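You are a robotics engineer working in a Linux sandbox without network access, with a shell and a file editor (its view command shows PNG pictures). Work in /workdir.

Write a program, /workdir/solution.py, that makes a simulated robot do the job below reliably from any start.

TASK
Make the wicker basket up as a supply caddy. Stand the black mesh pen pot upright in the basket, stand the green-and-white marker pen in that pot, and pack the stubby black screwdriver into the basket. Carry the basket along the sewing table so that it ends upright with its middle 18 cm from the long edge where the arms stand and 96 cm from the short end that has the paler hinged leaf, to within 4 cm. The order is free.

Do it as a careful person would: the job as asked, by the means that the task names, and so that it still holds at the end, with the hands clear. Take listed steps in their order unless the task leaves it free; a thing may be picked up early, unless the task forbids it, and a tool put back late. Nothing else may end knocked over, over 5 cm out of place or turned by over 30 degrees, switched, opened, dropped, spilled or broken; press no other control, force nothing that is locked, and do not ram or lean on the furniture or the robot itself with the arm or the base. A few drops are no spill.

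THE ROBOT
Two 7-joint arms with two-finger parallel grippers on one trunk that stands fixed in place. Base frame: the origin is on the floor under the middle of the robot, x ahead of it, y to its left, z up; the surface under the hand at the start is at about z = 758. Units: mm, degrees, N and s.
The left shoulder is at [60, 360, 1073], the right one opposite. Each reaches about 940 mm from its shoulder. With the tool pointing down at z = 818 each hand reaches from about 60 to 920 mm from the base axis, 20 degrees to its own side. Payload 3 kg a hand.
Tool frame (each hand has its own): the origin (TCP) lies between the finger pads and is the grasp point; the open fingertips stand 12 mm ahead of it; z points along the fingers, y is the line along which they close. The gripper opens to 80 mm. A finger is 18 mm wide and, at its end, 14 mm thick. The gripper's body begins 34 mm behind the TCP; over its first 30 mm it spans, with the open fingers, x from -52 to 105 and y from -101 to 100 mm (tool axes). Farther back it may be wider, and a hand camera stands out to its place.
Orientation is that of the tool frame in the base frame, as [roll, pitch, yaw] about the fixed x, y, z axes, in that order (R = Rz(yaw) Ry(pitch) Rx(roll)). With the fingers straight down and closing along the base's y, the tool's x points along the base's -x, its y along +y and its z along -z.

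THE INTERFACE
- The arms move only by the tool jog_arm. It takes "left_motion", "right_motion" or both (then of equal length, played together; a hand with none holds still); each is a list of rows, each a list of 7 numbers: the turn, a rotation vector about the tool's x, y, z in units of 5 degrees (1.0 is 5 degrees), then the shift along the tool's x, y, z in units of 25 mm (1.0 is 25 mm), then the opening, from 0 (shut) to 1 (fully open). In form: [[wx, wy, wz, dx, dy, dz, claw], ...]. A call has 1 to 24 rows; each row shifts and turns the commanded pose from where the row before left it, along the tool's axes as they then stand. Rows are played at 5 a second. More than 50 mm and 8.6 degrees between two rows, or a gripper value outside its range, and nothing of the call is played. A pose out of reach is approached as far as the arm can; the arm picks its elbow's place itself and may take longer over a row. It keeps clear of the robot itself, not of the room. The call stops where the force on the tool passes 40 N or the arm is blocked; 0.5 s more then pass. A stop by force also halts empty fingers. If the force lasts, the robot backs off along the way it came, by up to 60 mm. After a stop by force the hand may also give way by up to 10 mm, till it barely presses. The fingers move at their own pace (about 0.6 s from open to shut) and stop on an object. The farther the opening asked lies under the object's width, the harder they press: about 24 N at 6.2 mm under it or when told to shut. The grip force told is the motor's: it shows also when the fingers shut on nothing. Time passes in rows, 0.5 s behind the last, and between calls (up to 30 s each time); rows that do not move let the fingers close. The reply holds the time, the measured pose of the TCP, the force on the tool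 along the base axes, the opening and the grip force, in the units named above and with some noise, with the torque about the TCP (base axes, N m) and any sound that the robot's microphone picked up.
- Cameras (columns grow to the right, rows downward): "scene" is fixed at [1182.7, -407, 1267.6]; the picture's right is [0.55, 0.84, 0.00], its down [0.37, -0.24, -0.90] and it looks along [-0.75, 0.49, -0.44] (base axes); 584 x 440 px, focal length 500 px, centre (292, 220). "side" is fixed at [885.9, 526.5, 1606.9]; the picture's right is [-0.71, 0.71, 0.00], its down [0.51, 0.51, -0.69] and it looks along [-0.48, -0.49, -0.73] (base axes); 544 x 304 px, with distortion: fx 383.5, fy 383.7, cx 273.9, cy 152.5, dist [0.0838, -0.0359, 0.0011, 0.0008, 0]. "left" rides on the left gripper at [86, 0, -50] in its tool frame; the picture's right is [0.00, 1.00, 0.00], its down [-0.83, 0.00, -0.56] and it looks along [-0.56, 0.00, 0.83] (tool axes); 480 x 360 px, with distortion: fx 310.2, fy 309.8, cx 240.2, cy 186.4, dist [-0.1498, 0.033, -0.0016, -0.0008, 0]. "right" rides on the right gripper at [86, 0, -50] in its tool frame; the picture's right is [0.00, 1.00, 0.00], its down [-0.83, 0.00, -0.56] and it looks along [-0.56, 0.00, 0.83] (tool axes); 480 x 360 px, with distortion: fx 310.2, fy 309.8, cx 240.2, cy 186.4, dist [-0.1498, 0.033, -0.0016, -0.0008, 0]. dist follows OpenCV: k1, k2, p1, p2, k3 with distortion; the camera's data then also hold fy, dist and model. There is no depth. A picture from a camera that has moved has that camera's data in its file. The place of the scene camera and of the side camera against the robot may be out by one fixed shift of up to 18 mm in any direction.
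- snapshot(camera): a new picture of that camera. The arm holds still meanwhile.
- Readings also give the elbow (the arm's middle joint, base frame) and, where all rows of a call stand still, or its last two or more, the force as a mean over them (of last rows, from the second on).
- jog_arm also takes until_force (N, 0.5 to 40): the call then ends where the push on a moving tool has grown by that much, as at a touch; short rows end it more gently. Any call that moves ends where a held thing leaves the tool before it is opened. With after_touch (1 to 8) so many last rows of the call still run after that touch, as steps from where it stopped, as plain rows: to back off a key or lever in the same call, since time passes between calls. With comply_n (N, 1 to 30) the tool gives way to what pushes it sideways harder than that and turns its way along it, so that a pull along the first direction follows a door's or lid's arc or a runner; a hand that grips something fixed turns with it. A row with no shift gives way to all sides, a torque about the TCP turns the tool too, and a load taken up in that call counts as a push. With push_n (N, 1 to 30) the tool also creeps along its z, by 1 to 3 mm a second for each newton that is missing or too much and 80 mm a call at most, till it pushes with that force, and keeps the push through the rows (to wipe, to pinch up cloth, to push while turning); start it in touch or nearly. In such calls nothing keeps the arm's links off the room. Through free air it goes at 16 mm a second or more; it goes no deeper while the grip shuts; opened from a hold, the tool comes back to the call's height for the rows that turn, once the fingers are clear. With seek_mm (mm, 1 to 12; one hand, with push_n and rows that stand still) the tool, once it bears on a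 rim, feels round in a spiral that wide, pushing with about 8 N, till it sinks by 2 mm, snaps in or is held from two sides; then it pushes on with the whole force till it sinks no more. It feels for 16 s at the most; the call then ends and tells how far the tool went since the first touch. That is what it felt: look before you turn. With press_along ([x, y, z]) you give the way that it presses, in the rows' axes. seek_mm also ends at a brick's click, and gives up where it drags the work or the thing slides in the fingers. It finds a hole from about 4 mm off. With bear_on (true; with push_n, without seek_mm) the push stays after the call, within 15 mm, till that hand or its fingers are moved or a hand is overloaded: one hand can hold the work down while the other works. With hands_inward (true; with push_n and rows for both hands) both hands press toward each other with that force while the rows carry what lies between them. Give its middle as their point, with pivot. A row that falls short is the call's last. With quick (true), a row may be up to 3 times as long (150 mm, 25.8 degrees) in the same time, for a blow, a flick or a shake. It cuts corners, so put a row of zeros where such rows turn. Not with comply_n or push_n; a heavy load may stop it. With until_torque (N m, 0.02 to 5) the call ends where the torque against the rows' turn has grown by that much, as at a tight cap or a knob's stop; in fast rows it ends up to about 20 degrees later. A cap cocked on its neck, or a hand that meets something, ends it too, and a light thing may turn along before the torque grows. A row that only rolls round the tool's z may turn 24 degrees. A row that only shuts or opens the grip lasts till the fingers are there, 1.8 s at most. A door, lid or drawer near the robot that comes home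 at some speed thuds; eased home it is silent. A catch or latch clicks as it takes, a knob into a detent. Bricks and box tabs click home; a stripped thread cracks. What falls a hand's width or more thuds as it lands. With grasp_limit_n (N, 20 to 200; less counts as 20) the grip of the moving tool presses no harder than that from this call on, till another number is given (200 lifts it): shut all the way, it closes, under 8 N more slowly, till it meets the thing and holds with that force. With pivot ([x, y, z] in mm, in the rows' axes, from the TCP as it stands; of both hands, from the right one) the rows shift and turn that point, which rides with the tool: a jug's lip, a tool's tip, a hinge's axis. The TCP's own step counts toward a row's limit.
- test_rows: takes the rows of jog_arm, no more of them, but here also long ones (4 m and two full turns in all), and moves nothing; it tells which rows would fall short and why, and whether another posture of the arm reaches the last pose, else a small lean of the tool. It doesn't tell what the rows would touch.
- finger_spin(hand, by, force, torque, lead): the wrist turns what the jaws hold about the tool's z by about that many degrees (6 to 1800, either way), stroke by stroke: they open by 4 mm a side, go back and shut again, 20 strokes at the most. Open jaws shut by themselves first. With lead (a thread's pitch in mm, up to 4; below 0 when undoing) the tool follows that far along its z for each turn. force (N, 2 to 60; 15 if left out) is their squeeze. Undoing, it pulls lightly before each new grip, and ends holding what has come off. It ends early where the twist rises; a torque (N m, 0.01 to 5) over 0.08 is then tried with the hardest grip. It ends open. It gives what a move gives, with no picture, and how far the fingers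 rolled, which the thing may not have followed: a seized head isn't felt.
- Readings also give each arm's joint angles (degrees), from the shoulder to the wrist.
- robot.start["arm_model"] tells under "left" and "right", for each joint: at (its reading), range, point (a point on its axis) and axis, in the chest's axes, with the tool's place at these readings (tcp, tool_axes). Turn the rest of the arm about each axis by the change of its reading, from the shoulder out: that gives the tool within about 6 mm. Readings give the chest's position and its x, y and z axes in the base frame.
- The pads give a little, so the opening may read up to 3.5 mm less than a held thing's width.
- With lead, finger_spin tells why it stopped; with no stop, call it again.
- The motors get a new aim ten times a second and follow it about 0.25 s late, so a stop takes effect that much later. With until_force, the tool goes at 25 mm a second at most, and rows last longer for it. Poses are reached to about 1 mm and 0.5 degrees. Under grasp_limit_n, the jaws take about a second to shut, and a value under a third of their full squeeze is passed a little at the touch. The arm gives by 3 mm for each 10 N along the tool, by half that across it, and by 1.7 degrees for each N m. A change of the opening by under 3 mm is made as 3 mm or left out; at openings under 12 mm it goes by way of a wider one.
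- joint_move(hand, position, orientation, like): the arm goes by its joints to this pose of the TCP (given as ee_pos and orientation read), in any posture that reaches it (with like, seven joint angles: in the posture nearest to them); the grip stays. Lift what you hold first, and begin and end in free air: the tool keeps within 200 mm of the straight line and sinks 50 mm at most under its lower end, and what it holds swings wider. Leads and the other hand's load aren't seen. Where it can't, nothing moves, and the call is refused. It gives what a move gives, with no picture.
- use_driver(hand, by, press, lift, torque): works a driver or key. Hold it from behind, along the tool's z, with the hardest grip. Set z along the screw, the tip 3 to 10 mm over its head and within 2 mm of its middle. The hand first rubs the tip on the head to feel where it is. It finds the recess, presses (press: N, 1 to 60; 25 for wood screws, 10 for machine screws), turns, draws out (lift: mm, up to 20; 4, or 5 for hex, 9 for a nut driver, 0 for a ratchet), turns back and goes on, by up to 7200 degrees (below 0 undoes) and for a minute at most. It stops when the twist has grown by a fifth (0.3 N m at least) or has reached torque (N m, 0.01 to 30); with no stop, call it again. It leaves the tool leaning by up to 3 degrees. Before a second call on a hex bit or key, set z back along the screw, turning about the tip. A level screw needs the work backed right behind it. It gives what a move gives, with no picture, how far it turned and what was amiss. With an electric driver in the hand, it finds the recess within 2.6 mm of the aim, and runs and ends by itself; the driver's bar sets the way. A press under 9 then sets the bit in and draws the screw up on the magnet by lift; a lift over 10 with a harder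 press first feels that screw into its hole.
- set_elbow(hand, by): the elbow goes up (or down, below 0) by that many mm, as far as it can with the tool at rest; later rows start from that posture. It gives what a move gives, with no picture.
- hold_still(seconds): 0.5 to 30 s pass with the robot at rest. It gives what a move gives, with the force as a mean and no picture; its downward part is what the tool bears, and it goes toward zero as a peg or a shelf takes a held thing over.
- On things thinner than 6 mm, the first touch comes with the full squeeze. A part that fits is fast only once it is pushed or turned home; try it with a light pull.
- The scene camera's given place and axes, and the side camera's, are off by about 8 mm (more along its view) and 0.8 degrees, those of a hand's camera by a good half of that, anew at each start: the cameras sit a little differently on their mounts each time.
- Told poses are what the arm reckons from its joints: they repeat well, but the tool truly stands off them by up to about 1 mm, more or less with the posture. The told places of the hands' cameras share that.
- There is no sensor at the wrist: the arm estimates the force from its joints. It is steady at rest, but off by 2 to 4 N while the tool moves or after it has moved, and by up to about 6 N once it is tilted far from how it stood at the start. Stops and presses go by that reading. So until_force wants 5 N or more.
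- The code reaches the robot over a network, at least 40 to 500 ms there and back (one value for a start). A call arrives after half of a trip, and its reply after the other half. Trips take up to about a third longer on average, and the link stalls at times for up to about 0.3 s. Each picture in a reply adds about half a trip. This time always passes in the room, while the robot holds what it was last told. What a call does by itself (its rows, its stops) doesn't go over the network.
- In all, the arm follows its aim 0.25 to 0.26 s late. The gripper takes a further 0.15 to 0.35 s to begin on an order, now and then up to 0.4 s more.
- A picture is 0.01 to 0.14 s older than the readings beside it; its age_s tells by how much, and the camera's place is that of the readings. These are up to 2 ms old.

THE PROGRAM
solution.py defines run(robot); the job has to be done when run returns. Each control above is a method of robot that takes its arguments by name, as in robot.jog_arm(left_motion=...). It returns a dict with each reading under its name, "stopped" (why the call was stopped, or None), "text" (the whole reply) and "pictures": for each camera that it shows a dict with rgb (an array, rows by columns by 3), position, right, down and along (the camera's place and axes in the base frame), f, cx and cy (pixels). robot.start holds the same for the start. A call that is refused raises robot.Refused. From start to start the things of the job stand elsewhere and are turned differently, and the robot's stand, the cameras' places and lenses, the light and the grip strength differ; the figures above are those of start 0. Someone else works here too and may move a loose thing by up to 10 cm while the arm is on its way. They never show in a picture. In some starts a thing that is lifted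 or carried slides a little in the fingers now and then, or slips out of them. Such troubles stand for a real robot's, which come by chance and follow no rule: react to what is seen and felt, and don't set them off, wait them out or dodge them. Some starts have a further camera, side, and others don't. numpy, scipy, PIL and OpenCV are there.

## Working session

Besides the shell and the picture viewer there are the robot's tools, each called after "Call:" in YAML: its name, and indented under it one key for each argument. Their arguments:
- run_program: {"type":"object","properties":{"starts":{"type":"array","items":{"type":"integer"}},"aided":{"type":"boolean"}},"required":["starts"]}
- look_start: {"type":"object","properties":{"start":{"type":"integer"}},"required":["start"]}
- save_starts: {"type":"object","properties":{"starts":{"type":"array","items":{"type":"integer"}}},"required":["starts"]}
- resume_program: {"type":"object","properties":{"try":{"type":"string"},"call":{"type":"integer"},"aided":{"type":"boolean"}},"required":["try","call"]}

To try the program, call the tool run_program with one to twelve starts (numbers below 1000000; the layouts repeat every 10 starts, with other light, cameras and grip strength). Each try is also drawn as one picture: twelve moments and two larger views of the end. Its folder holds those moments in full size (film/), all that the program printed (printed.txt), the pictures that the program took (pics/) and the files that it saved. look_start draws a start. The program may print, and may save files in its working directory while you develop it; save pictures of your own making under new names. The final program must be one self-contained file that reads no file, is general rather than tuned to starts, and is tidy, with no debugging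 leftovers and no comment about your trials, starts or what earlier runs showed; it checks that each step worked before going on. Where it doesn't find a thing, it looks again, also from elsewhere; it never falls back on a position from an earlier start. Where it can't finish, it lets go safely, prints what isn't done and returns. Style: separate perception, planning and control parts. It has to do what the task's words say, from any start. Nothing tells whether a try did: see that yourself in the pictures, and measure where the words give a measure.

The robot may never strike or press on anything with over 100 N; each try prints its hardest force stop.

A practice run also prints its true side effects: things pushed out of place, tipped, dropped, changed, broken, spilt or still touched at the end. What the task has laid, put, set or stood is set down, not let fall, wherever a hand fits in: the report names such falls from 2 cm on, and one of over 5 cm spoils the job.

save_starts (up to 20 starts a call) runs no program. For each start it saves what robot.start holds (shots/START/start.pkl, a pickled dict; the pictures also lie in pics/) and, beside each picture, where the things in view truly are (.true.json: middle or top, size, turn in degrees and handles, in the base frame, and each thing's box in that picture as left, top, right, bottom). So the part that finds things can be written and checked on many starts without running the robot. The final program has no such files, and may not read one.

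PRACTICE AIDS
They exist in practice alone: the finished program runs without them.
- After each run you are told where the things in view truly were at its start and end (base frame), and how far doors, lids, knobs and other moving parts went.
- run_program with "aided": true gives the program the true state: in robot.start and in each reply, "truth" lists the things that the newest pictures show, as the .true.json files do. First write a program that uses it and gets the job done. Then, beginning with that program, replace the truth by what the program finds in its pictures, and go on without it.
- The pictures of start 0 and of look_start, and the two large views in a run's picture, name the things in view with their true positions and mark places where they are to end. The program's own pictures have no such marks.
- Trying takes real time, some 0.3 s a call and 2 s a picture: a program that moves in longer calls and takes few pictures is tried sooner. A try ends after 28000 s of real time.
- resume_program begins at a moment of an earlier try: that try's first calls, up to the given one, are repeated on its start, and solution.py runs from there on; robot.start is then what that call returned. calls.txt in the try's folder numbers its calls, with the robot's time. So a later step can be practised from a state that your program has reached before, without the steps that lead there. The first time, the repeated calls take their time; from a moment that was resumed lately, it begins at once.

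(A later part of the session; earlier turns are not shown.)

```bash
cd /workdir; sed -n 1,260p dev/src/20_planning.py
```

```text
# ======================================================================================
# Planning: many hand poses are tried against a model of the scene and ranked by the room they leave
# ======================================================================================

ROOM_NEEDED, ROOM_AMPLE = 5.0, 22.0
GROUND_CREDIT = 20.0           # heights are known far better than places, so a hand may pass nearer the table
OPENING = {DRIVER: 64.0, POT: 40.0, STRADDLED_POT: FULL_OPENING, MARKER: 54.0, BASKET: 44.0}   # on the way to a thing
RELEASE = {DRIVER: 52.0, POT: 28.0, STRADDLED_POT: FULL_OPENING, MARKER: 40.0, BASKET: 40.0}
GRIP_AT = {DRIVER: 3.0, POT: 80.0, STRADDLED_POT: 42.0, MARKER: 47.0}  # along the thing's axis
RIM_GRIP_Z, RIM_GRIP_AT = TABLE_Z + 82.0, np.array([154.5, 104.5])
WALL_FLARE, CARRY_LIFT = 8.0, 38.0
RESTING_HEIGHT = {**LYING_HEIGHT, POT: 0.0, STRADDLED_POT: LYING_HEIGHT[POT]}
DRIVER_OFF_MIDDLE = 26.0       # as far along the basket as a hand fits in; the pot takes the other half
HEADINGS = np.arange(-60.0, 480.0, 15.0)


@dataclass(frozen=True, eq=False)
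class Scene:
    table: Table
    things: dict

    def plus(self, *things):
        return replace(self, things={**self.things, **{thing.kind: thing for thing in things}})

    def minus(self, *kinds):
        return replace(self, things={kind: thing for kind, thing in self.things.items() if kind not in kinds})

    def contents(self):
        """The things that are in the basket."""
        basket = self.things[BASKET]
        return [thing for kind, thing in self.things.items() if kind != BASKET and basket.covers(thing.origin)]

    def loose(self):
        """The small things that are outside the basket."""
        return [thing for kind, thing in self.things.items() if kind != BASKET and thing not in self.contents()]

    def with_basket_at(self, basket):
        """The scene after the basket has gone there with all that is in it."""
        before, after = (np.r_[place.origin, heading_of(place.axis), 0, 0] for place in (self.things[BASKET], basket))
        return self.plus(basket, *(thing.seen_from(before).carried_to(after) for thing in self.contents()))

    def distance(self, points):
        return np.min([self.table.machine_distance(points)] + [thing.distance(points) for thing in self.things.values()], axis=0)

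    def room_for_hand(self, poses, opening, touched=None):
        """Least distance of the hand from everything; its fingers may be at the touched thing."""
        spheres = np.vstack([HAND_BODY, finger_spheres(opening)])
        centres = placed_spheres(spheres, poses)
        gaps = np.minimum(self.minus(touched).distance(centres),
                          centres[..., 2] - support_height(centres, self.things[BASKET]) + GROUND_CREDIT)
        if touched in self.things:
            body = slice(len(HAND_BODY))
            gaps[..., body] = np.minimum(gaps[..., body], self.things[touched].distance(centres[..., body, :]) + 8)
        return (gaps - spheres[:, 3]).min(axis=-1)

    def room_for_arm(self, hand, poses):
        points = forearm_points(hand, poses)
        return np.minimum(self.distance(points), points[..., 2] - TABLE_Z).min(axis=-1) - FOREARM_RADIUS

    def room_for_load(self, poses, load):
        spheres = load.spheres()
        return (self.distance(placed_spheres(spheres, poses)) - spheres[:, 3]).min(axis=-1)


@dataclass(frozen=True, eq=False)
class Option:
    """A pose for a hand, and the way along which it leaves that pose."""
    hand: str
    pose: np.ndarray
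    merit: float
    way_out: np.ndarray

    def backed_off(self, distance):
        return shifted(self.pose, self.way_out * distance)


def reach_margin(hand, poses):
    """Roughly how far the arm is from its full stretch (mm) or its wrist from its stop (degrees)."""
    pointing = tool_axes(poses)[..., 2]
    flange = poses[..., :3] - WRIST_BEHIND * pointing - SHOULDER[hand]
    sideways = flange - (flange * pointing).sum(axis=-1, keepdims=True) * pointing
    stretch = length(flange - WRIST_OFFSET * normalised(sideways))
    twist = np.abs(poses[..., 3] - heading_of(flange) - (180 - 45 * SIDE[hand]))
    return np.min([ARM_STRETCH - stretch, stretch - ARM_FOLDED, WRIST_TWIST - twist], axis=0)


def ease(hand, poses):
    """Zero for a posture well within the arm's range, and the lower the nearer it is to a limit."""
    return 0.25 * np.minimum(reach_margin(hand, poses) - 50, 0)


def ranked(scene, hand, poses, room, liking, ways_out=UP):
    """The poses that have room and are in reach, the best first."""
    room = np.minimum(room, scene.room_for_arm(hand, poses))
    merit = np.minimum(room, ROOM_AMPLE) + ease(hand, poses) + liking
    usable = (room > ROOM_NEEDED) & (reach_margin(hand, poses) > 0)
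    ways_out = np.broadcast_to(ways_out, (len(poses), 3))
    return [Option(hand, poses[i], merit[i], ways_out[i]) for i in np.argsort(-merit) if usable[i]]


def best_first(options):
    return sorted(options, key=lambda option: -option.merit)


def shunning(options, poses):
    """The options, marked down where they are near those poses, and doubly so where they are turned alike."""
    def penalty(option):
        return sum(15 * np.exp(-(length(option.pose[:3] - pose[:3]) / 70) ** 2) * (1 + (length(option.pose[3:] - pose[3:]) < 14))
                   for pose in poses)

    return [replace(option, merit=option.merit - penalty(option)) for option in options] if poses else options


def arm_gap(hand, poses, other_spheres):
    """Distance of the hand and its wrist, at each pose, from the other arm."""
    points = placed_spheres(grid([0], [0], [-50, -130, -WRIST_BEHIND]), poses)
    return (length(points[..., None, :] - other_spheres[:, :3]) - other_spheres[:, 3]).min(axis=(-1, -2)) - 110


def posed(points, headings, pitches, rolls=0.0):
    poses = np.zeros((len(headings), 6))
    poses[:, :3], poses[:, 3], poses[:, 4], poses[:, 5] = points, headings, pitches, rolls
    return poses


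def level_pitch(load):
    """The pitch of the hand at which a pot held by its wall is upright, or another held thing level."""
    slope = np.degrees(np.arctan2(load.axis[2], load.axis[0]))
    return wrapped(slope + 90) if load.grip == POT else wrapped(slope - 40, 180) + 40


def holding(load, points, headings, tilts=0.0):
    """Poses that bring the origin of what the hand holds to the points, so much tilted from its rest."""
    poses = posed(points, headings, level_pitch(load) + tilts)
    return shifted(poses, -tool_axes(poses) @ load.origin)


def plan_look(scene, hand, point, distance, near_heading, along=None):
    """Poses from which the hand's camera has the point in the clear part of its picture:
    from above, or at a slant along a heading."""
    headings, pitches = (grid(HEADINGS, CAMERA_TILT + np.arange(-32, 9, 8)) if along is None
                         else grid(along + np.arange(-180, 721, 180), [-8, 0])).T
    poses = posed(point, headings, pitches)
    sight = np.radians(CAMERA_TILT - 6)
    poses = shifted(poses, -tool_axes(poses) @ (CAMERA_AT + distance * np.array([-np.sin(sight), 0, np.cos(sight)])))
    liking = -0.5 * np.abs(pitches - CAMERA_TILT + 6) - 0.04 * np.abs(headings - near_heading)
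    return ranked(scene, hand, poses, scene.room_for_hand(poses, FULL_OPENING) - 25, liking)


def plan_watch(scene, hand):
    """Poses on the hand's own side from which its camera sees into the basket, past the other hand."""
    bearings, elevations, pitches = grid(np.arange(60, 131, 10) * SIDE[hand], [42, 48], [-20, -10, 0]).T
    slant = unit(bearings) * np.cos(np.radians(elevations))[:, None] + UP * np.sin(np.radians(elevations))[:, None]
    poses = posed(scene.things[BASKET].origin + UP * 80 + 460 * slant, bearings % 360, pitches)
    poses = shifted(poses, -tool_axes(poses) @ CAMERA_AT)
    liking = -0.1 * np.abs(np.abs(bearings) - 100) - 0.3 * np.abs(pitches + 90 - CAMERA_TILT - elevations - 5)
    return ranked(scene, hand, poses, scene.room_for_hand(poses, FULL_OPENING) - 25, liking)


def rod_grasps(rod, basket, alongs, skews, pitches, rolls=(0,)):
    """Poses for taking a lying rod, and how much each is liked. The fingers are so far along it
    toward the hand's back, and so much askew."""
    alongs, skews, pitches, rolls, turns = grid(alongs, skews, pitches, rolls, np.arange(-180, 721, 180)).T
    headings = heading_of(rod.axis) + turns
    points = rod.origin - unit(headings) * alongs[:, None] + rod.axis * GRIP_AT[DRIVER] * (rod.kind == DRIVER)
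    poses = posed(points, headings + skews, pitches, rolls)
    finger_drop = np.abs(tool_axes(poses)[:, 2]) @ [FINGER_WIDTH / 2, OPENING[rod.kind] / 2 + 14, 12]
    poses[:, 2] = np.maximum(poses[:, 2], support_height(rod.origin, basket) + finger_drop + 2.5)
    return poses, -0.4 * np.abs(skews) - 0.05 * np.abs(alongs) - np.abs(rolls)


def wall_grasps(pot, height, pitches):
    """Poses for taking a standing pot by its wall, and how much each is liked."""
    headings, sides, pitches = grid(HEADINGS, [-90, 90], pitches).T
    points = pot.origin + UP * height + unit(headings + sides) * (POT_RADIUS - POT_WALL / 2)
    return posed(points, headings, pitches), -0.2 * np.abs(pitches) - 0.02 * np.abs(headings - 180)


def proper_grasps(thing, basket):
    """Sets of poses at which the fingers hold the thing as the job needs it, each with the likings and the ways out."""
    if thing.kind == DRIVER:
        yield *rod_grasps(thing, basket, [0], [0], [-15, 0, 10, 20]), UP
    elif thing.kind == MARKER:
        poses, _ = rod_grasps(thing, basket, [GRIP_AT[MARKER]], [0], [0, 15, 25, 32, 37])
        yield poses, 0.6 * poses[:, 4], UP
    elif thing.upright:
        yield *wall_grasps(thing, GRIP_AT[POT], [-15, 0, 15]), UP


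def righting_grasps(pot, basket):
    """The same for a lying pot, by its wall, so that a turn of the hand stands it up."""
    headings, sides = grid(heading_of(pot.axis) + [-180, 180, 540], [-90, 90]).T
    points = pot.origin + pot.axis * (POT_HEIGHT - 11) + unit(headings + sides) * (POT_RADIUS - POT_WALL / 2)
    poses = posed(points + UP * 4, headings, 63.0)
    yield poses, np.full(len(poses), 25.0), -tool_axes(poses)[..., 2]


def makeshift_grasps(thing, basket):
    """The same for holds that only serve to bring the thing to a better place on the table."""
    if thing.kind == DRIVER:
        yield *rod_grasps(thing, basket, [0], np.arange(-39, 40, 13), [-15, 0, 15, 28, 40], [-12, 0, 12]), UP
    elif thing.kind == MARKER:
        yield *rod_grasps(thing, basket, np.arange(-50, 51, 25), np.arange(-40, 41, 20), [-15, 0, 15, 27, 37]), UP
    elif thing.upright:
        yield *wall_grasps(thing, POT_HEIGHT - 9, [20, 30]), UP
    else:
        yield from righting_grasps(thing, basket)
        headings, pitches, alongs, rises = grid(heading_of(thing.axis) + np.arange(-180, 721, 180),
                                                [0, 20, 40], [0, 35], [10, 16, 24]).T
        points = thing.origin + thing.axis * GRIP_AT[STRADDLED_POT] - unit(headings) * alongs[:, None]
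        yield posed(points + np.outer(rises, UP), headings, pitches), -1.5 * rises - 0.1 * alongs, UP


def plan_grasp(scene, kind, grasps):
    """Ways to take the thing with one of those grasps; a proper one for the screwdriver also has to fit into the basket."""
    thing, options = scene.things[kind], []
    for poses, liking, ways_out in grasps(thing, scene.things[BASKET]):
        opening = OPENING[thing.seen_from(poses[0]).grip]
        room = np.min([scene.room_for_hand(shifted(poses, ways_out * distance), opening, touched=kind)
                       for distance in (0, 40, 80)], axis=0)
        options += [option for hand in HANDS
                    for option in ranked(scene, hand, poses, room, liking - 0.02 * length(thing.origin - SHOULDER[hand]), ways_out)]
    if kind == DRIVER and grasps is proper_grasps:
        places = [plan_packing(scene.minus(kind), option.hand, thing.seen_from(option.pose)) for option in options]
        options = [replace(option, merit=option.merit + place[0].merit) for option, place in zip(options, places) if place]
    return best_first(options)


def plan_any_grasp(scene, kind):
    return plan_grasp(scene, kind, proper_grasps) or plan_grasp(scene, kind, makeshift_grasps)


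def plan_unpacking(scene, kind):
    """Which other thing to take out of the basket, and how, so that a hand fits in for this one; or None."""
    others = [thing.kind for thing in scene.contents() if thing.kind != kind]
    for group in [*([other] for other in others), others]:
        if plan_any_grasp(scene.minus(*group), kind):
            for other in group:
                if grasps := plan_any_grasp(scene, other):
                    return other, grasps
    return None


def plan_correction(scene, before, option):
    """The same grasp on the thing as it lies now, or None if that takes more than a small step."""
    thing = scene.things[before.kind]
    pose = moved_with(option.pose, before, thing)
    small = length(pose[:3] - option.pose[:3]) < 25 and thing.axis @ before.axis > np.cos(np.radians(15))
    room = scene.room_for_hand(pose, OPENING[thing.seen_from(pose).grip], touched=thing.kind)
    return replace(option, pose=pose) if small and room > 1 else None


def plan_packing(scene, hand, load):
    """Ways to set the screwdriver or the pot on the basket's floor."""
    basket = scene.things[BASKET]
    if load.kind == DRIVER:
        along, across, headings = grid([-DRIVER_OFF_MIDDLE, 0, DRIVER_OFF_MIDDLE], np.arange(-40, 41, 8),
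                                       heading_of(basket.axis) + np.arange(-90, 631, 180)).T
        liking = 1.5 * np.abs(along)
    else:
```

```bash
cd /workdir; sed -n 261,440p dev/src/20_planning.py; cat dev/src/30_control.py
```

```text
        along, across, headings = grid(np.arange(-80, 81, 8), [-32, -16, 0, 16, 32], HEADINGS[::2]).T
        liking = -0.35 * np.hypot(along, across) - 0.02 * np.abs(headings - 180)
    points = (basket.origin + np.outer(along, basket.axis) + np.outer(across, np.cross(UP, basket.axis))
              + UP * (BASKET_FLOOR + RESTING_HEIGHT[load.kind]))
    poses = holding(load, points, headings)
    room = np.minimum(scene.room_for_hand(poses, RELEASE[load.kind]), scene.room_for_load(poses, load))
    return ranked(scene, hand, poses, room, liking - 0.02 * length(points - SHOULDER[hand]))


def plan_standing(scene, hand, load):
    """Ways to lower the marker into the pot, so that it comes to lean where no hand will have to be."""
    floor = scene.things[POT].origin + UP * POT_FLOOR
    depth, play = POT_HEIGHT - POT_FLOOR, POT_RADIUS - POT_WALL - CAP_RADIUS
    headings, leans = grid(HEADINGS, [8, 12, 16, 20]).T
    sway = depth / 2 * np.tan(np.radians(leans))
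    feet = floor + unit(headings) * sway[:, None]
    rising = normalised(UP * depth - 2 * unit(headings) * sway[:, None])
    poses = holding(load, feet + rising * MARKER_HALF, headings, leans - 90)
    room = np.minimum(scene.room_for_hand(poses, RELEASE[MARKER], touched=POT), play - sway + 3)

    def room_to_carry(heading):
        leaning = normalised(UP * depth - unit(heading) * (play + 12))
        later = scene.plus(Thing(MARKER, floor + unit(heading) * 12 + leaning * MARKER_HALF, leaning))
        carries = plan_carry(later, later.things[BASKET])
        return carries[0].merit if carries else -40.0

    prospects = {heading: room_to_carry(heading) for heading in set(headings % 360)}
    return ranked(scene, hand, poses, room, [0.5 * prospects[heading % 360] for heading in headings], rising)


def plan_putting_down(scene, hand, load, near):
    """Ways to set a held thing on a free part of the table, where a hand can take it again with ease."""
    from_edge, from_end, headings = grid([120, 160, 200], np.arange(150, TABLE_LENGTH - 150, 50), HEADINGS[::2]).T
    points = scene.table.place(from_edge, from_end) + UP * RESTING_HEIGHT[load.grip]
    poses = holding(load, points, headings)
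    inside_edge = scene.table.coordinates(placed_spheres(load.spheres(), poses))[0].min(axis=-1)
    room = np.min([scene.room_for_hand(poses, FULL_OPENING), scene.room_for_load(poses, load), inside_edge - 60], axis=0)
    room[scene.things[BASKET].covers(points)] = 0
    liking = 0.5 * np.minimum(scene.distance(points + UP * 40) - 160, 0) - 0.03 * length(points - near)
    if load.grip != STRADDLED_POT:
        return ranked(scene, hand, poses, room, liking - 0.05 * np.abs(headings - 180))
    facing_arm = (tool_axes(poses) @ load.axis) @ unit(180 + 45 * SIDE[hand])
    options = ranked(scene, hand, poses, room, liking + 30 * facing_arm)[:200]
    sequels = [plan_grasp(scene.plus(load.carried_to(option.pose)), POT, righting_grasps) for option in options]
    return [replace(option, merit=option.merit + (sequel[0].merit if sequel else -100)) for option, sequel in zip(options, sequels)]


def moved_with(poses, before, after):
    """Where tool poses go that ride with a thing from one place to another."""
    turn = wrapped(heading_of(after.axis) - heading_of(before.axis))
    poses = np.array(poses, float)
    poses[..., :3] = after.origin + (poses[..., :3] - before.origin) @ Rotation.from_euler("z", turn, degrees=True).as_matrix().T
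    poses[..., 3] += turn
    return poses


def carry_routes(poses, before, after):
    """Waypoints in step for the two hands, so that they keep their distance while the basket turns."""
    turn = wrapped(heading_of(after.axis) - heading_of(before.axis))
    count = int(max(length(after.origin - before.origin) / 8, abs(turn) / 1.5, 1)) + 1
    shares = (1 - np.cos(np.linspace(0, np.pi, count + 1)[1:])) / 2
    places = [replace(before, origin=before.origin + (after.origin - before.origin) * share,
                      axis=unit(heading_of(before.axis) + turn * share)) for share in shares]
    return {hand: [moved_with(pose, before, place) for place in places] for hand, pose in poses.items()}


@dataclass(frozen=True, eq=False)
class Carry:
    """Where each hand takes the basket's rim, and where the basket goes."""
    grips: dict
    target: Thing
    merit: float


def plan_carry(scene, target):
    """Ways to carry the basket there, with the hands on opposite points of its rim."""
    if any(target.covers(thing.spheres()[:, :3], 10).any() for thing in scene.loose()):
        return []
    basket = scene.things[BASKET]
    arrived = scene.with_basket_at(target)
    frame = np.stack([basket.axis, np.cross(UP, basket.axis)])
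    holds = ([((RIM_GRIP_AT[0], offset), 0, offset) for offset in (0, -25, 25, -50, 50)]
             + [((offset, RIM_GRIP_AT[1]), 90, 40 + abs(offset) / 4) for offset in (-70, 70, -95, 95)])
    carries = []
    for place, facing, awkward in holds:
        offset, outward = np.array(place) @ frame, heading_of(basket.axis) + facing
        way = 1 if unit(outward)[1] > 0 else -1
        grips = {}
        for hand in HANDS:
            end = way * SIDE[hand]
            turns, laps = grid([-90, 90], [-360, 0, 360, 720]).T
            poses = posed(at_height(basket.origin + end * offset, RIM_GRIP_Z), outward + 90 - 90 * end + turns + laps,
                          0.0, np.sign(turns) * WALL_FLARE)
            later = moved_with(poses, basket, target)
            fitting = (reach_margin(hand, poses) > 0) & (reach_margin(hand, later) > 0)
            poses, later = poses[fitting], later[fitting]
            if len(poses):
                room = np.minimum(scene.room_for_hand(poses, OPENING[BASKET], touched=BASKET),
                                  arrived.room_for_hand(later, OPENING[BASKET], touched=BASKET))
                grips[hand] = ranked(scene, hand, poses, room, ease(hand, later) - 0.01 * np.abs(poses[:, 3] - 180))
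        if all(grips.get(hand) for hand in HANDS):
            best = {hand: grips[hand][0] for hand in HANDS}
            carries.append(Carry(best, target, min(option.merit for option in best.values()) - 0.1 * abs(awkward)))
    return best_first(carries)


def plan_making_room(scene, kind, grasps):
    """A short carry of the basket after which a hand fits at the thing with one of those grasps, or None."""
    basket = scene.things[BASKET]
    loose = np.vstack([thing.spheres() for thing in scene.loose()])

    def gap(shift, lift):
        spheres = loose[loose[:, 2] + loose[:, 3] > TABLE_Z + lift]
        return (box_distance(basket.level_coordinates(spheres[:, :3] - shift), BASKET_RIM) - spheres[:, 3]).min(initial=np.inf)

    shifts = at_height(grid(np.arange(-60, 61, 30), np.arange(-240, 241, 40)), 0.0)
    best = None
    for shift in shifts[np.argsort(length(shifts))][1:]:
        target = replace(basket, origin=basket.origin + shift)
        depth = np.abs(np.stack([target.axis, np.cross(UP, target.axis)]) @ scene.table.inward) @ BASKET_FOOT
        on_table = depth < scene.table.coordinates(target.origin)[0] < MACHINE_FROM - 115 - depth
        gaps = [gap(shift * part, CARRY_LIFT) for part in np.linspace(0, 1, 5)]
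        if not (on_table and min(gaps) > min(gaps[0], 15) - 2 and gap(shift, 0) > 20):
            continue
        arrived = scene.with_basket_at(target)
        options = plan_grasp(arrived, kind, grasps)
        carries = plan_carry(scene, target) if options else []
        if carries:
            room = arrived.room_for_hand(options[0].pose, OPENING[kind] + 30, touched=kind)
            merit = options[0].merit + min(room, ROOM_AMPLE) + carries[0].merit - 0.1 * length(shift)
            best = max(best or (merit, target), (merit, target), key=lambda entry: entry[0])


def plan_goal(scene, view):
    """The basket at its goal: square to the table, and a little aside where that keeps it off other things."""
    basket, table = scene.things[BASKET], scene.table
    heading = heading_of(basket.axis) - wrapped(heading_of(basket.axis) - heading_of(table.inward), 90)
    shifts = grid(*[np.arange(-16, 17, 4)] * 2)
    shifts = shifts[length(shifts) <= 17]
    middles = table.place(*(shifts + GOAL).T)
    around = grid(np.arange(-180, 181, 4), np.arange(-130, 131, 4))
    weights = ramp(box_distance(around, BASKET_FOOT), 22, 2)
    points = middles[:, None] + around @ np.stack([unit(heading), unit(heading + 90)])
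    clutter = ramp(clutter_at(view, points), 0.5, 0.9) * (table.coordinates(points)[0] > 10)
    return Thing(BASKET, middles[(clutter @ weights + 0.6 * length(shifts)).argmin()], unit(heading))


def interpolated(start, waypoints, step, turn):
    """Poses from the start through the waypoints, at most so far (mm) and so much turned (degrees) apart."""
    poses = [np.asarray(start, float)]
    for waypoint in waypoints:
        change = waypoint - poses[-1]
        count = int(np.ceil(max(length(change[:3]) / step, length(change[3:]) / turn, 1e-6)))
        poses.extend(np.linspace(poses[-1], waypoint, count + 1)[1:])
    return np.array(poses)


def plan_routes(scene, hand, start, end, load):
    """Lists of waypoints between two poses in free air, the lowest and most direct first."""
    def room(poses):
        gaps = np.minimum(scene.room_for_hand(poses, OPENING[load.grip] if load else FULL_OPENING), scene.room_for_arm(hand, poses))
        return np.minimum(gaps, scene.room_for_load(poses, load)) if load else gaps

    wanted = min(ROOM_AMPLE, room(np.array([start, end])).min() - 2)
    twist = abs(end[3] - start[3])
    routes = []
    for z in np.arange(min(start[2], end[2]), TABLE_Z + 380, 30):
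        first, last = (np.r_[pose[:2], max(pose[2], z), pose[3:]] for pose in (start, end))
        middle = (first + last) / 2
        middle[:2] += (SHOULDER[hand][:2] + [430, -100 * SIDE[hand]] - middle[:2]) * min(twist / 300, 0.6)
        middle[4:] *= 0.3
        for detour, waypoints in ((0, [first, last, end]), (40, [first, middle, last, end])):
            poses = interpolated(start, waypoints, 20, 10)
            strain = max(20 - reach_margin(hand, poses).min(), 0)
            routes.append((z + detour + 4 * strain + 100 * max(wanted - room(poses).min(), 0), waypoints))
    return [waypoints for _, waypoints in sorted(routes + [(np.inf, [end])], key=lambda route: route[0])]
# ======================================================================================
# Control: poses become rows for the arms; the replies are checked
# ======================================================================================

TRAVEL_STEP, LOADED_STEP, FEELING_STEP, TOUCHING_STEP = 36.0, 24.0, 5.0, 2.5     # mm a row
TURN_STEP, MOST_ROWS = 7.0, 24
TOUCH_FORCE = 6.0
HELD_WIDTH = {DRIVER: (24.0, 42.0), POT: (1.2, 10.0), STRADDLED_POT: (60.0, 79.5), MARKER: (12.0, 23.0), BASKET: (3.0, 22.0)}


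def rows_through(poses, opening):
    """The rows of jog_arm that lead through the poses."""
    axes = tool_axes(poses)
    turns = Rotation.from_matrix(np.swapaxes(axes[:-1], 1, 2) @ axes[1:]).as_rotvec(degrees=True)
    shifts = np.einsum("nij,ni->nj", axes[:-1], np.diff(poses[:, :3], axis=0))
    return np.c_[turns / 5, shifts / 25, np.full(len(turns), opening / FULL_OPENING)].tolist()


class Rig:
    """The two arms with their grippers and cameras."""

    def __init__(self, robot):
        self.robot = robot
        self.readings = dict(robot.start)
        self.asked = {hand: FULL_OPENING for hand in HANDS}
        self.loads = {}        # hand -> what it holds, in its tool frame
        self.tints = {hand: wood_tint(robot.start["pictures"][hand]["rgb"]) for hand in HANDS}
        self.camera_shifts = {hand: [] for hand in HANDS}      # as found in each of its first pictures

    def pose(self, hand):
        """The measured pose; the last joint tells how many times the heading has gone round."""
        position = np.array(self.readings[f"{hand}_ee_pos"], float)
        roll, pitch, yaw = self.readings[f"{hand}_orientation"]
        about = heading_of(position - SHOULDER[hand]) + 180 + SIDE[hand] * self.readings[f"{hand}_joint angles"][6]
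        return np.r_[position, about + wrapped(yaw - about), -pitch, wrapped(roll - 180)]

    def opening(self, hand):
        return self.readings[f"{hand}_opening"]

    def has_lost_load(self, hand):
        return self.opening(hand) < HELD_WIDTH[self.loads[hand].grip][0]

    def spheres(self, hand):
        """Rows of centre and radius for the hand's body and its forearm, in the base frame."""
        pose = self.pose(hand)
        wrist = pose[:3] - WRIST_BEHIND * tool_axes(pose)[:, 2]
        forearm = np.linspace(wrist, self.readings[f"{hand}_elbow"], 7)
        return np.vstack([np.c_[placed_spheres(HAND_BODY, pose), HAND_BODY[:, 3]], np.c_[forearm, np.full(len(forearm), 70.0)]])

    def view(self, hand, fresh=True):
        """A picture from the hand's camera, with the camera's place corrected and the robot masked out."""
        if fresh:
            self.readings.update(self.robot.snapshot(camera=hand))
        picture, pose, opening = self.readings["pictures"][hand], self.pose(hand), self.opening(hand)
        shifts = self.camera_shifts[hand]
        if len(shifts) < 5 and hand not in self.loads:
            shifts.append(find_camera_shift(View(picture, self.tints[hand]), pose, opening))
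        fingers = finger_spheres(opening)
        own = np.c_[placed_spheres(fingers, pose), fingers[:, 3] + 2.5]
        return View(picture, self.tints[hand], tool_axes(pose) @ np.median(shifts, axis=0),
                    np.vstack([own, self.spheres(OTHER[hand]) + [0, 0, 0, 8]]))

    def reaches(self, hand, waypoints):
        """Whether the robot itself expects the hand to get through the waypoints."""
        poses = interpolated(self.pose(hand), waypoints, 150, 40)
        picks = np.unique(np.linspace(0, len(poses) - 1, MOST_ROWS + 1).round().astype(int))
        try:
            verdict = self.robot.test_rows(**{f"{hand}_motion": rows_through(poses[picks], self.asked[hand])})
        except self.robot.Refused:
            return False
        return not any("fall short" in key for key in verdict)

    def play(self, rows, **options):
        """Play each hand's rows together; returns why they were stopped, or None."""
        count = max(len(sequence) for sequence in rows.values())
        padded = {hand: sequence + [[0.0] * 6 + sequence[-1][6:]] * (count - len(sequence)) for hand, sequence in rows.items()}
        for first in range(0, count, MOST_ROWS):
            try:
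                reply = self.robot.jog_arm(**{f"{hand}_motion": sequence[first:first + MOST_ROWS]
                                              for hand, sequence in padded.items()}, **options)
            except self.robot.Refused as refusal:
                raise Setback(f"a move was refused: {refusal}") from refusal
            self.readings.update(reply)
            if reply["stopped"]:
                return reply["stopped"]
        return None

    def follow(self, routes, step, **options):
        """Move the hands through their waypoints; returns why they were stopped, or None."""
        stopped = self.play({hand: rows_through(interpolated(self.pose(hand), waypoints, step, TURN_STEP), self.asked[hand])
                             for hand, waypoints in routes.items()}, **options)
        for hand, load in self.loads.items():
            if self.has_lost_load(hand):
                raise Setback(f"the {load.kind} has left the {hand} hand")
        return stopped

    def move(self, routes, step=None, **options):
        """Move through free air, and make sure that the hands have arrived."""
        step = step or (LOADED_STEP if any(hand in self.loads for hand in routes) else TRAVEL_STEP)
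        stopped = self.follow(routes, step, **options)
        if stopped:
            raise Obstruction(f"a move was stopped: {stopped}")
        for hand, waypoints in routes.items():
            miss = self.pose(hand) - waypoints[-1]
            if length(miss[:3]) > 10 or length(miss[3:]) > 5:
                raise Obstruction(f"the {hand} hand fell short of its aim")

    def creep(self, routes):
        """Move slowly near things, and give up at any touch."""
        self.move(routes, FEELING_STEP, until_force=TOUCH_FORCE + 2)

    def feel(self, routes):
        """Move gently until something is touched; returns whether it was."""
        return self.follow(routes, TOUCHING_STEP, until_force=TOUCH_FORCE) is not None

    def set_opening(self, hands, opening):
        for hand in hands:
            self.asked[hand] = opening
            self.loads.pop(hand, None)
        self.play({hand: [[0.0] * 6 + [opening / FULL_OPENING]] for hand in hands})

    def grip(self, hands, thing):
        """Shut the fingers on the thing and make sure that they hold something of its width."""
        self.set_opening(hands, 0.0)
        loads = {hand: thing.seen_from(self.pose(hand)) for hand in hands}
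        for hand, load in loads.items():
            narrowest, widest = HELD_WIDTH[load.grip]
            askew = abs(load.axis[1]) if load.kind in RODS else 0.0
            if not narrowest <= self.opening(hand) <= widest + 35 * askew:
                raise Obstruction(f"the {hand} hand has missed the {thing.kind}")
        self.loads.update(loads)
```

```bash
cd /workdir; cat dev/src/40_task.py
```

```text
# ======================================================================================
# The job: looking, and the steps that put perception, planning and control together
# ======================================================================================

SURVEY_SPOTS = [((560, 560), (560, -400)), ((540, 250), (540, -680)), ((480, 760), (560, -120))]   # left and right camera
SURVEY_Z, SURVEY_PITCH = 1250.0, 25.0
RESTING = {hand: np.array([400.0, 560.0 * SIDE[hand], 1100.0, 180.0, 0.0, 0.0]) for hand in HANDS}
WAITING = {hand: np.array([620.0, 500.0 * SIDE[hand], 1000.0]) for hand in HANDS}      # with a load: over the table
HOVERS = {DRIVER: (125.0, 50.0), MARKER: (125.0, 50.0), POT: (110.0, 50.0), BASKET: (150.0, 55.0)}
LOOK_DISTANCE = {BASKET: 420.0, POT: 330.0, DRIVER: 300.0, MARKER: 300.0}
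NEARBY = 130.0                 # a thing is first looked for this far round its last place
SAME_PLACE = 20.0
MOST_SAG = 35.0                # a load may hang this much lower than it was taken
EARLY_TOUCH = {DRIVER: 30.0, POT: 15.0, MARKER: 17.0}      # in the caddy, a touch any higher may be on another thing
CLEAR_Z, LOADED_CLEAR_Z = TABLE_Z + 135.0, TABLE_Z + 235.0     # a hand this high is above everything
MOST_TRIES, MOST_STEPS = 9, 40     # for one thing, and in all
STEPS = {DRIVER: "pack the screwdriver into the basket", POT: "stand the pen pot in the basket",
         MARKER: "stand the marker in the pot", BASKET: "carry the basket to its place"}


class Job:
    def __init__(self, robot):
        self.rig = Rig(robot)
        self.scene = None
        self.doubts = set()    # things that may no longer be where the scene has them
        self.tries = Counter()
        self.aim = None        # the pose that a hand last set out to work at
        self.shunned = []      # such poses that could not be reached

    # ---- Getting about ----

    def travel(self, hand, pose, onward=()):
        """Take the hand to the pose if it can get there and through the onward poses; returns whether it went."""
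        start = self.rig.pose(hand)
        for route in plan_routes(self.scene, hand, start, pose, self.rig.loads.get(hand))[:3]:
            if arm_gap(hand, interpolated(start, [*route, *onward], 40, 20), self.rig.spheres(OTHER[hand])).min() < 30:
                self.rest(OTHER[hand])
            if self.rig.reaches(hand, [*route, *onward]):
                if hand not in self.rig.loads:
                    self.rig.asked[hand] = FULL_OPENING
                self.rig.move({hand: route})
                return True
        return False

    def rest(self, hand):
        """Take the hand out of the way, to its own side."""
        start, load = self.rig.pose(hand), self.rig.loads.get(hand)
        end = np.r_[WAITING[hand], 180.0, start[4:]] if load else RESTING[hand]
        if length(start - end) > 10:
            self.rig.move({hand: plan_routes(self.scene, hand, start, end, load)[0]})

    def try_to_approach(self, options, distance):
        """Go to that distance from the best option that is within reach, and return it, or None."""
        for option in best_first(shunning(options, self.shunned))[:12]:
            self.aim = option.pose
            if self.travel(option.hand, option.backed_off(distance), [option.pose] if distance else []):
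                return option
        return None

    def approach(self, options, distance):
        option = self.try_to_approach(options, distance)
        if not option:
            raise Setback("no pose that has room is within reach")
        return option

    def free_hands(self):
        return [hand for hand in HANDS if hand not in self.rig.loads]

    # ---- Looking ----

    def look_at(self, point, distance, along=None):
        """A view of the point by a free hand, or None if no hand gets there."""
        options = [replace(option, merit=option.merit - 0.02 * length(option.pose[:3] - self.rig.pose(hand)[:3]))
                   for hand in self.free_hands()
                   for option in plan_look(self.scene, hand, point, distance, self.rig.pose(hand)[3], along)]
        option = self.try_to_approach(best_first(options), 0)
        return option and self.rig.view(option.hand)

    def surveys(self):
        """Views of the whole table from high up, a few at a time."""
        for spots in SURVEY_SPOTS:
            routes = {}
            for hand in self.free_hands():
                pose = np.r_[spots[HANDS.index(hand)], SURVEY_Z, 180.0, SURVEY_PITCH, 0.0]
                start = self.rig.pose(hand)
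                routes[hand] = [shifted(start, UP * max(1060 - start[2], 0)), shifted(pose, -tool_axes(pose) @ CAMERA_AT)]
            self.rig.follow(routes, TRAVEL_STEP)
            yield [self.rig.view(hand) for hand in routes]

    def get_bearings(self):
        """Find the table and the basket, and note where the small things seem to be."""
        views = [self.rig.view(hand, fresh=False) for hand in HANDS]
        for more in self.surveys():
            views += more
            table = find_table(views[2:])
            basket = table and max((find_basket(view, table.spots(20), ALL_ROUND) for view in views), key=sureness)
            if basket and sureness(basket) > 0:
                break
        else:
            raise Setback("the table's corner or the basket is nowhere to be seen")
        self.scene = Scene(table, {BASKET: basket})
        self.doubts = {BASKET}
        for kind in (POT, DRIVER, MARKER):
            thing = max((find_thing(view, kind, table.spots(7), self.scene.things) for view in views), key=sureness)
            if sureness(thing) > 0:
                self.scene = self.scene.plus(thing)
            else:
                self.doubts.add(kind)

    def sight(self, view, kind, around=None, enough=0.0):
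        """Look for the thing in the view, near its last place; if it is there, put it into the scene."""
        if around is None and kind not in self.scene.things:
            return False
        known = self.scene.things.get(kind)
        thing = find_near(view, kind, known.origin if around is None else around, NEARBY, self.scene.table, self.scene.things)
        as_expected = known and displacement(known, thing) < SAME_PLACE / 2 and known.axis @ thing.axis > 0.95
        if sureness(thing) <= (LIKELY if as_expected else enough) or (kind == BASKET and not view.shows(thing.origin)):
            return False
        self.scene = self.scene.with_basket_at(thing) if kind == BASKET else self.scene.plus(thing)
        return True

    def locate(self, kind, enough=0.0):
        """Find the thing close up: where it was, else anywhere on the table. Returns the view that shows it, or None."""
        def hints():
            basket = self.scene.things[BASKET]
            if kind in self.scene.things:
                yield self.scene.things[kind].origin, LOOK_DISTANCE[kind]
                yield self.scene.things[kind].origin, LOOK_DISTANCE[kind] + 100
            for views in self.surveys():
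                guesses = [find_thing(view, kind, self.scene.table.spots(7), self.scene.things) for view in views]
                yield from ((guess.origin, LOOK_DISTANCE[kind]) for guess in sorted(guesses, key=sureness, reverse=True)
                            if sureness(guess) > LIKELY)
            for along, across in ((0, 0), (0, 1), (0, -1), (1, 0), (-1, 0)):
                yield basket.origin + BASKET_RIM * [along, across] @ [basket.axis, np.cross(UP, basket.axis)], LOOK_DISTANCE[kind]

        for point, distance in hints():
            view = self.look_at(at_height(point, TABLE_Z), distance)
            guess = view and kind == POT and find_near(view, kind, point, NEARBY, self.scene.table, self.scene.things)
            if guess and not guess.upright and sureness(guess) > LIKELY:       # from above, its two ends look alike
                point = guess.origin + guess.axis * POT_HEIGHT / 2
                view = self.look_at(point, distance - 80, along=heading_of(guess.axis))
            if view and self.sight(view, kind, point, enough):
                return view
        return None

    def review(self):
        """Find again whatever may have moved; a small thing that is not found is left out of the scene."""
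        view = None
        for hand in self.rig.loads:
            self.rest(hand)
        for kind in (BASKET, POT, DRIVER, MARKER):
            if kind in self.doubts - {load.kind for load in self.rig.loads.values()} and not (view and self.sight(view, kind)):
                view = self.locate(kind)
                if not view and kind == BASKET:
                    raise Setback("the basket is nowhere to be seen")
                if not view:
                    self.scene = self.scene.minus(kind)
            self.doubts.discard(kind)

    def watch(self, hand):
        """Have the hand stand by with the basket in its camera's sight."""
        options = plan_watch(self.scene, hand)
        if not any(length(option.pose - self.rig.pose(hand)) < 40 for option in options):
            busy = self.rig.spheres(OTHER[hand])
            self.try_to_approach([option for option in options
                                  if not self.rig.loads or arm_gap(hand, option.pose, busy) > 30], 0)

    def undisturbed(self, hand, kinds):
        """Whether the other hand's camera shows the things, and a marker in this hand, as they were noted.
        What has moved is noted anew."""
        view, before, load = self.rig.view(OTHER[hand]), self.scene, self.rig.loads[hand]
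        for kind in kinds:
            if self.sight(view, kind) and displacement(before.things[kind], self.scene.things[kind]) > SAME_PLACE:
                return False
            self.scene = before
        if load.kind == MARKER:
            seated = find_held_marker(view, self.rig.pose(hand), load)
            if seated.score > SURE["held marker"] and seated.axis @ load.axis < np.cos(np.radians(6)):
                self.rig.loads[hand] = seated
                return False
        return True

    # ---- Steps ----

    def pick_up(self, kind, options):
        """Take the thing in one of these ways, following it with the hand's camera on the way down. Returns the hand."""
        self.doubts.add(kind)
        high, low = HOVERS[kind]
        option = self.approach(options, high)
        hand = option.hand
        self.rig.set_opening([hand], OPENING[self.scene.things[kind].seen_from(option.pose).grip])
        for distance, next_distance in ((high, low), (low, 0.0)):
            before = self.scene.things[kind]
            if not self.sight(self.rig.view(hand), kind):
                raise Setback(f"the {kind} is not where it was")
            option = plan_correction(self.scene, before, option)
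            if not option:
                self.doubts.discard(kind)
                raise Setback(f"the {kind} has been moved")
            self.rig.creep({hand: [option.backed_off(distance), option.backed_off(next_distance)]})
        self.rig.grip([hand], self.scene.things[kind])
        riding = [MARKER] if kind == POT and MARKER in self.scene.things and self.scene.things[MARKER].upright else []
        self.scene = self.scene.minus(kind, *riding)
        self.doubts.update(riding)
        width = self.rig.opening(hand)
        self.rig.creep({hand: [option.backed_off(25)]})
        if abs(self.rig.opening(hand) - width) > 2.5:
            self.set_down(option, 20.0)
            raise Setback(f"the {kind} did not sit firmly in the fingers")
        self.rig.move({hand: [option.backed_off(high)]})
        return hand

    def set_down(self, option, early):
        """Lower the load the last of its way, till it rests, at most so much early; then let go and back off."""
        hand, load = option.hand, self.rig.loads[option.hand]
        self.rig.creep({hand: [option.backed_off(early + 5)]})
        self.rig.feel({hand: [option.backed_off(-12)]})
        pose = self.rig.pose(hand)
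        if (pose[:3] - option.pose[:3]) @ option.way_out > early:
            raise Obstruction(f"the {load.kind} has met something on its way down")
        self.scene = self.scene.plus(load.carried_to(option.pose))
        self.doubts.add(load.kind)
        self.rig.set_opening([hand], RELEASE[load.grip])
        self.rig.creep({hand: [shifted(pose, UP * 45)]})
        self.rig.move({hand: [shifted(pose, UP * 125)]})

    def put_down(self, hand):
        """Set the hand's load on a free part of the table."""
        options = plan_putting_down(self.scene, hand, self.rig.loads[hand], self.rig.pose(hand)[:3])
        self.set_down(self.approach(options, 60), MOST_SAG)

    def put_in(self, kind, grasps):
        """Take the thing to its place in the caddy, while the other hand watches that the place stays put."""
        plan, watched = (plan_standing, [BASKET, POT]) if kind == MARKER else (plan_packing, [BASKET])
        self.watch(OTHER[grasps[0].hand])
        hand = self.pick_up(kind, grasps)
        self.doubts.update(watched)
        for _ in range(4):
            option = self.approach(plan(self.scene, hand, self.rig.loads[hand]), 125)
            self.watch(OTHER[hand])
            if self.undisturbed(hand, watched):
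                self.rig.creep({hand: [option.backed_off(95)]})
                if self.undisturbed(hand, watched):
                    return self.set_down(option, EARLY_TOUCH[kind])
                self.rig.move({hand: [option.backed_off(125)]})
        raise Setback("things do not keep still")

    def carry(self, target):
        """Take the basket by its rim with both hands and set it down at the target."""
        self.doubts.update([BASKET], (thing.kind for thing in self.scene.contents()))
        carries = plan_carry(self.scene, target)
        if not carries:
            raise Setback("something is in the way of the basket or of the hands at its rim")
        grips, planned_for = carries[0].grips, self.scene.things[BASKET]
        high, low = HOVERS[BASKET]
        for hand in HANDS:
            self.approach([grips[hand]], high)
        self.rig.set_opening(HANDS, OPENING[BASKET])
        for next_height in (low, 0.0):
            if not rim_in_place([self.rig.view(hand) for hand in HANDS], planned_for):
                raise Setback("the basket is not where it was")
            self.rig.creep({hand: [grips[hand].backed_off(next_height)] for hand in HANDS})
        self.rig.grip(HANDS, planned_for)
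        self.rig.move({hand: [shifted(self.rig.pose(hand), UP * CARRY_LIFT)] for hand in HANDS}, 6)
        self.rig.move(carry_routes({hand: self.rig.pose(hand) for hand in HANDS}, planned_for, target))
        self.lower_basket()

    def lower_basket(self):
        """Lower each end of the basket that is held till it stands, let go and back off."""
        def down(hands):
            return {hand: [np.r_[at_height(self.rig.pose(hand), RIM_GRIP_Z - 8), self.rig.pose(hand)[3:]]] for hand in hands}

        holders = list(self.rig.loads)
        self.note_place(holders[0])
        self.rig.feel(down(holders))
        for hand in holders:
            if self.rig.pose(hand)[2] > RIM_GRIP_Z + 4:
                self.rig.feel(down([hand]))
        self.rig.set_opening(holders, RELEASE[BASKET])
        self.rig.creep({hand: [shifted(self.rig.pose(hand), UP * 45)] for hand in holders})
        self.rig.move({hand: [shifted(self.rig.pose(hand), UP * 100)] for hand in holders})

    def note_place(self, hand):
        """Put the hand's load into the scene, on the table right under where it is held."""
        thing = self.rig.loads[hand].carried_to(self.rig.pose(hand))
        thing = replace(thing, origin=at_height(thing.origin, TABLE_Z))
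        self.doubts.add(thing.kind)
        if thing.kind == BASKET:
            self.scene = self.scene.with_basket_at(replace(thing, axis=unit(heading_of(thing.axis))))
        else:
            self.scene = self.scene.plus(thing)

    def deliver(self):
        """Carry the basket to its goal, after a look at what lies there."""
        view = self.look_at(self.scene.table.place(GOAL[0] + 40, GOAL[1] + 60), 440)
        if not view:
            raise Setback("no camera gets a view of the basket's place")
        self.carry(plan_goal(self.scene, view))

    def bring_within_reach(self, kind):
        """Move what is in the way of a proper grasp of the thing, or lay the thing itself in a better place."""
        packed = [thing.kind for thing in self.scene.contents()]
        if kind == DRIVER and POT in packed and (grasps := plan_any_grasp(self.scene, POT)):
            self.put_down(self.pick_up(POT, grasps))
        elif kind in RODS and kind not in packed and (target := plan_making_room(self.scene, kind, proper_grasps)):
            self.carry(target)
        elif grasps := plan_grasp(self.scene, kind, makeshift_grasps):
            self.put_down(self.pick_up(kind, grasps))
        elif kind in packed and (unpacking := plan_unpacking(self.scene, kind)):
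            self.put_down(self.pick_up(*unpacking))
        elif kind not in packed and (target := plan_making_room(self.scene, kind, makeshift_grasps)):
            self.carry(target)
        else:
            self.tries[kind] += MOST_TRIES // 2
            self.doubts.update([BASKET, kind])
            raise Setback(f"no hand fits at the {kind}")

    def back_off(self):
        """Set the basket down if it is still held, and lift the hands off the work."""
        for hand in list(self.rig.loads):
            if self.rig.has_lost_load(hand):
                self.note_place(hand)
                del self.rig.loads[hand]
        if any(load.kind == BASKET for load in self.rig.loads.values()):
            self.lower_basket()
        for hand in HANDS:
            if hand not in self.rig.loads and self.rig.asked[hand] == 0:
                self.rig.set_opening([hand], min(self.rig.opening(hand) + 30, FULL_OPENING))
            pose = self.rig.pose(hand)
            clear = LOADED_CLEAR_Z if hand in self.rig.loads else CLEAR_Z
            if pose[2] < clear - 10:
                self.rig.follow({hand: [shifted(pose, UP * (clear - pose[2]))]}, 12)

    def withdraw(self):
        """Leave the work with empty hands; a load that found no better place is lowered where it is."""
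        for hand in list(self.rig.loads):
            pose = self.rig.pose(hand)
            with suppress(Setback):
                self.rig.feel({hand: [shifted(pose, UP * (TABLE_Z + 10 - pose[2]))]})
            self.rig.set_opening([hand], FULL_OPENING)
        for hand in HANDS if self.scene else ():
            with suppress(Setback):
                self.rest(hand)

    # ---- The whole ----

    def undone(self):
        """What is still to be done, by the scene as it was last seen, in the order of doing it."""
        if not self.scene:
            return list(STEPS)
        packed = {thing.kind: thing for thing in self.scene.contents()}
        pot, marker = packed.get(POT), packed.get(MARKER)
        off_goal = length(np.array(self.scene.table.coordinates(self.scene.things[BASKET].origin)) - GOAL)
        done = {DRIVER: DRIVER in packed, POT: pot and pot.upright,
                MARKER: pot and marker and marker.upright, BASKET: off_goal < GOAL_SLACK}
        return [kind for kind in STEPS if kind in self.doubts or not done[kind]]

    def next_thing(self):
        """The thing to deal with next, or None if all is done or given up."""
        undone = self.undone()
        if any(thing.kind == MARKER and not thing.upright for thing in self.scene.contents()):
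            undone.insert(0, MARKER)   # the other things may have to stay out till it has been fetched
        elif POT in undone and MARKER in undone:
            undone.remove(MARKER)
        return next((kind for kind in undone if self.tries[kind] < MOST_TRIES), None)

    def do_next_step(self):
        """Do the first thing that is still to be done; returns False if there is none."""
        self.back_off()
        if not self.scene:
            self.get_bearings()
        self.review()
        if self.rig.loads:
            self.put_down(*self.rig.loads)
            return True
        kind = self.next_thing()
        if not kind:
            return False
        self.tries[kind] += 1
        if kind == BASKET:
            self.deliver()
        elif kind not in self.scene.things and not self.locate(kind, LIKELY / 2):      # a second, less strict search
            self.tries[kind] = MOST_TRIES
            raise Setback(f"the {kind} is nowhere to be seen")
        elif not (kind == MARKER and POT in self.undone()) and (grasps := plan_grasp(self.scene, kind, proper_grasps)):
            self.put_in(kind, grasps)
        else:
            self.bring_within_reach(kind)
        return True

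    def learn_from(self, setback):
        """After an obstruction, the basket may have been moved, and the same pose is not tried first again."""
        if isinstance(setback, Obstruction) and self.aim is not None:
            self.doubts.add(BASKET)
            self.shunned.append(self.aim)


def run(robot):
    job = Job(robot)
    for _ in range(MOST_STEPS):
        try:
            if not job.do_next_step():
                break
        except Setback as setback:
            print(f"Setback: {setback}.")
            job.learn_from(setback)
    job.withdraw()
    for kind in job.undone():
        print(f"Not done: {STEPS[kind]}.")
    if not job.undone():
        print("Done: the caddy is made up and stands at its place.")
```

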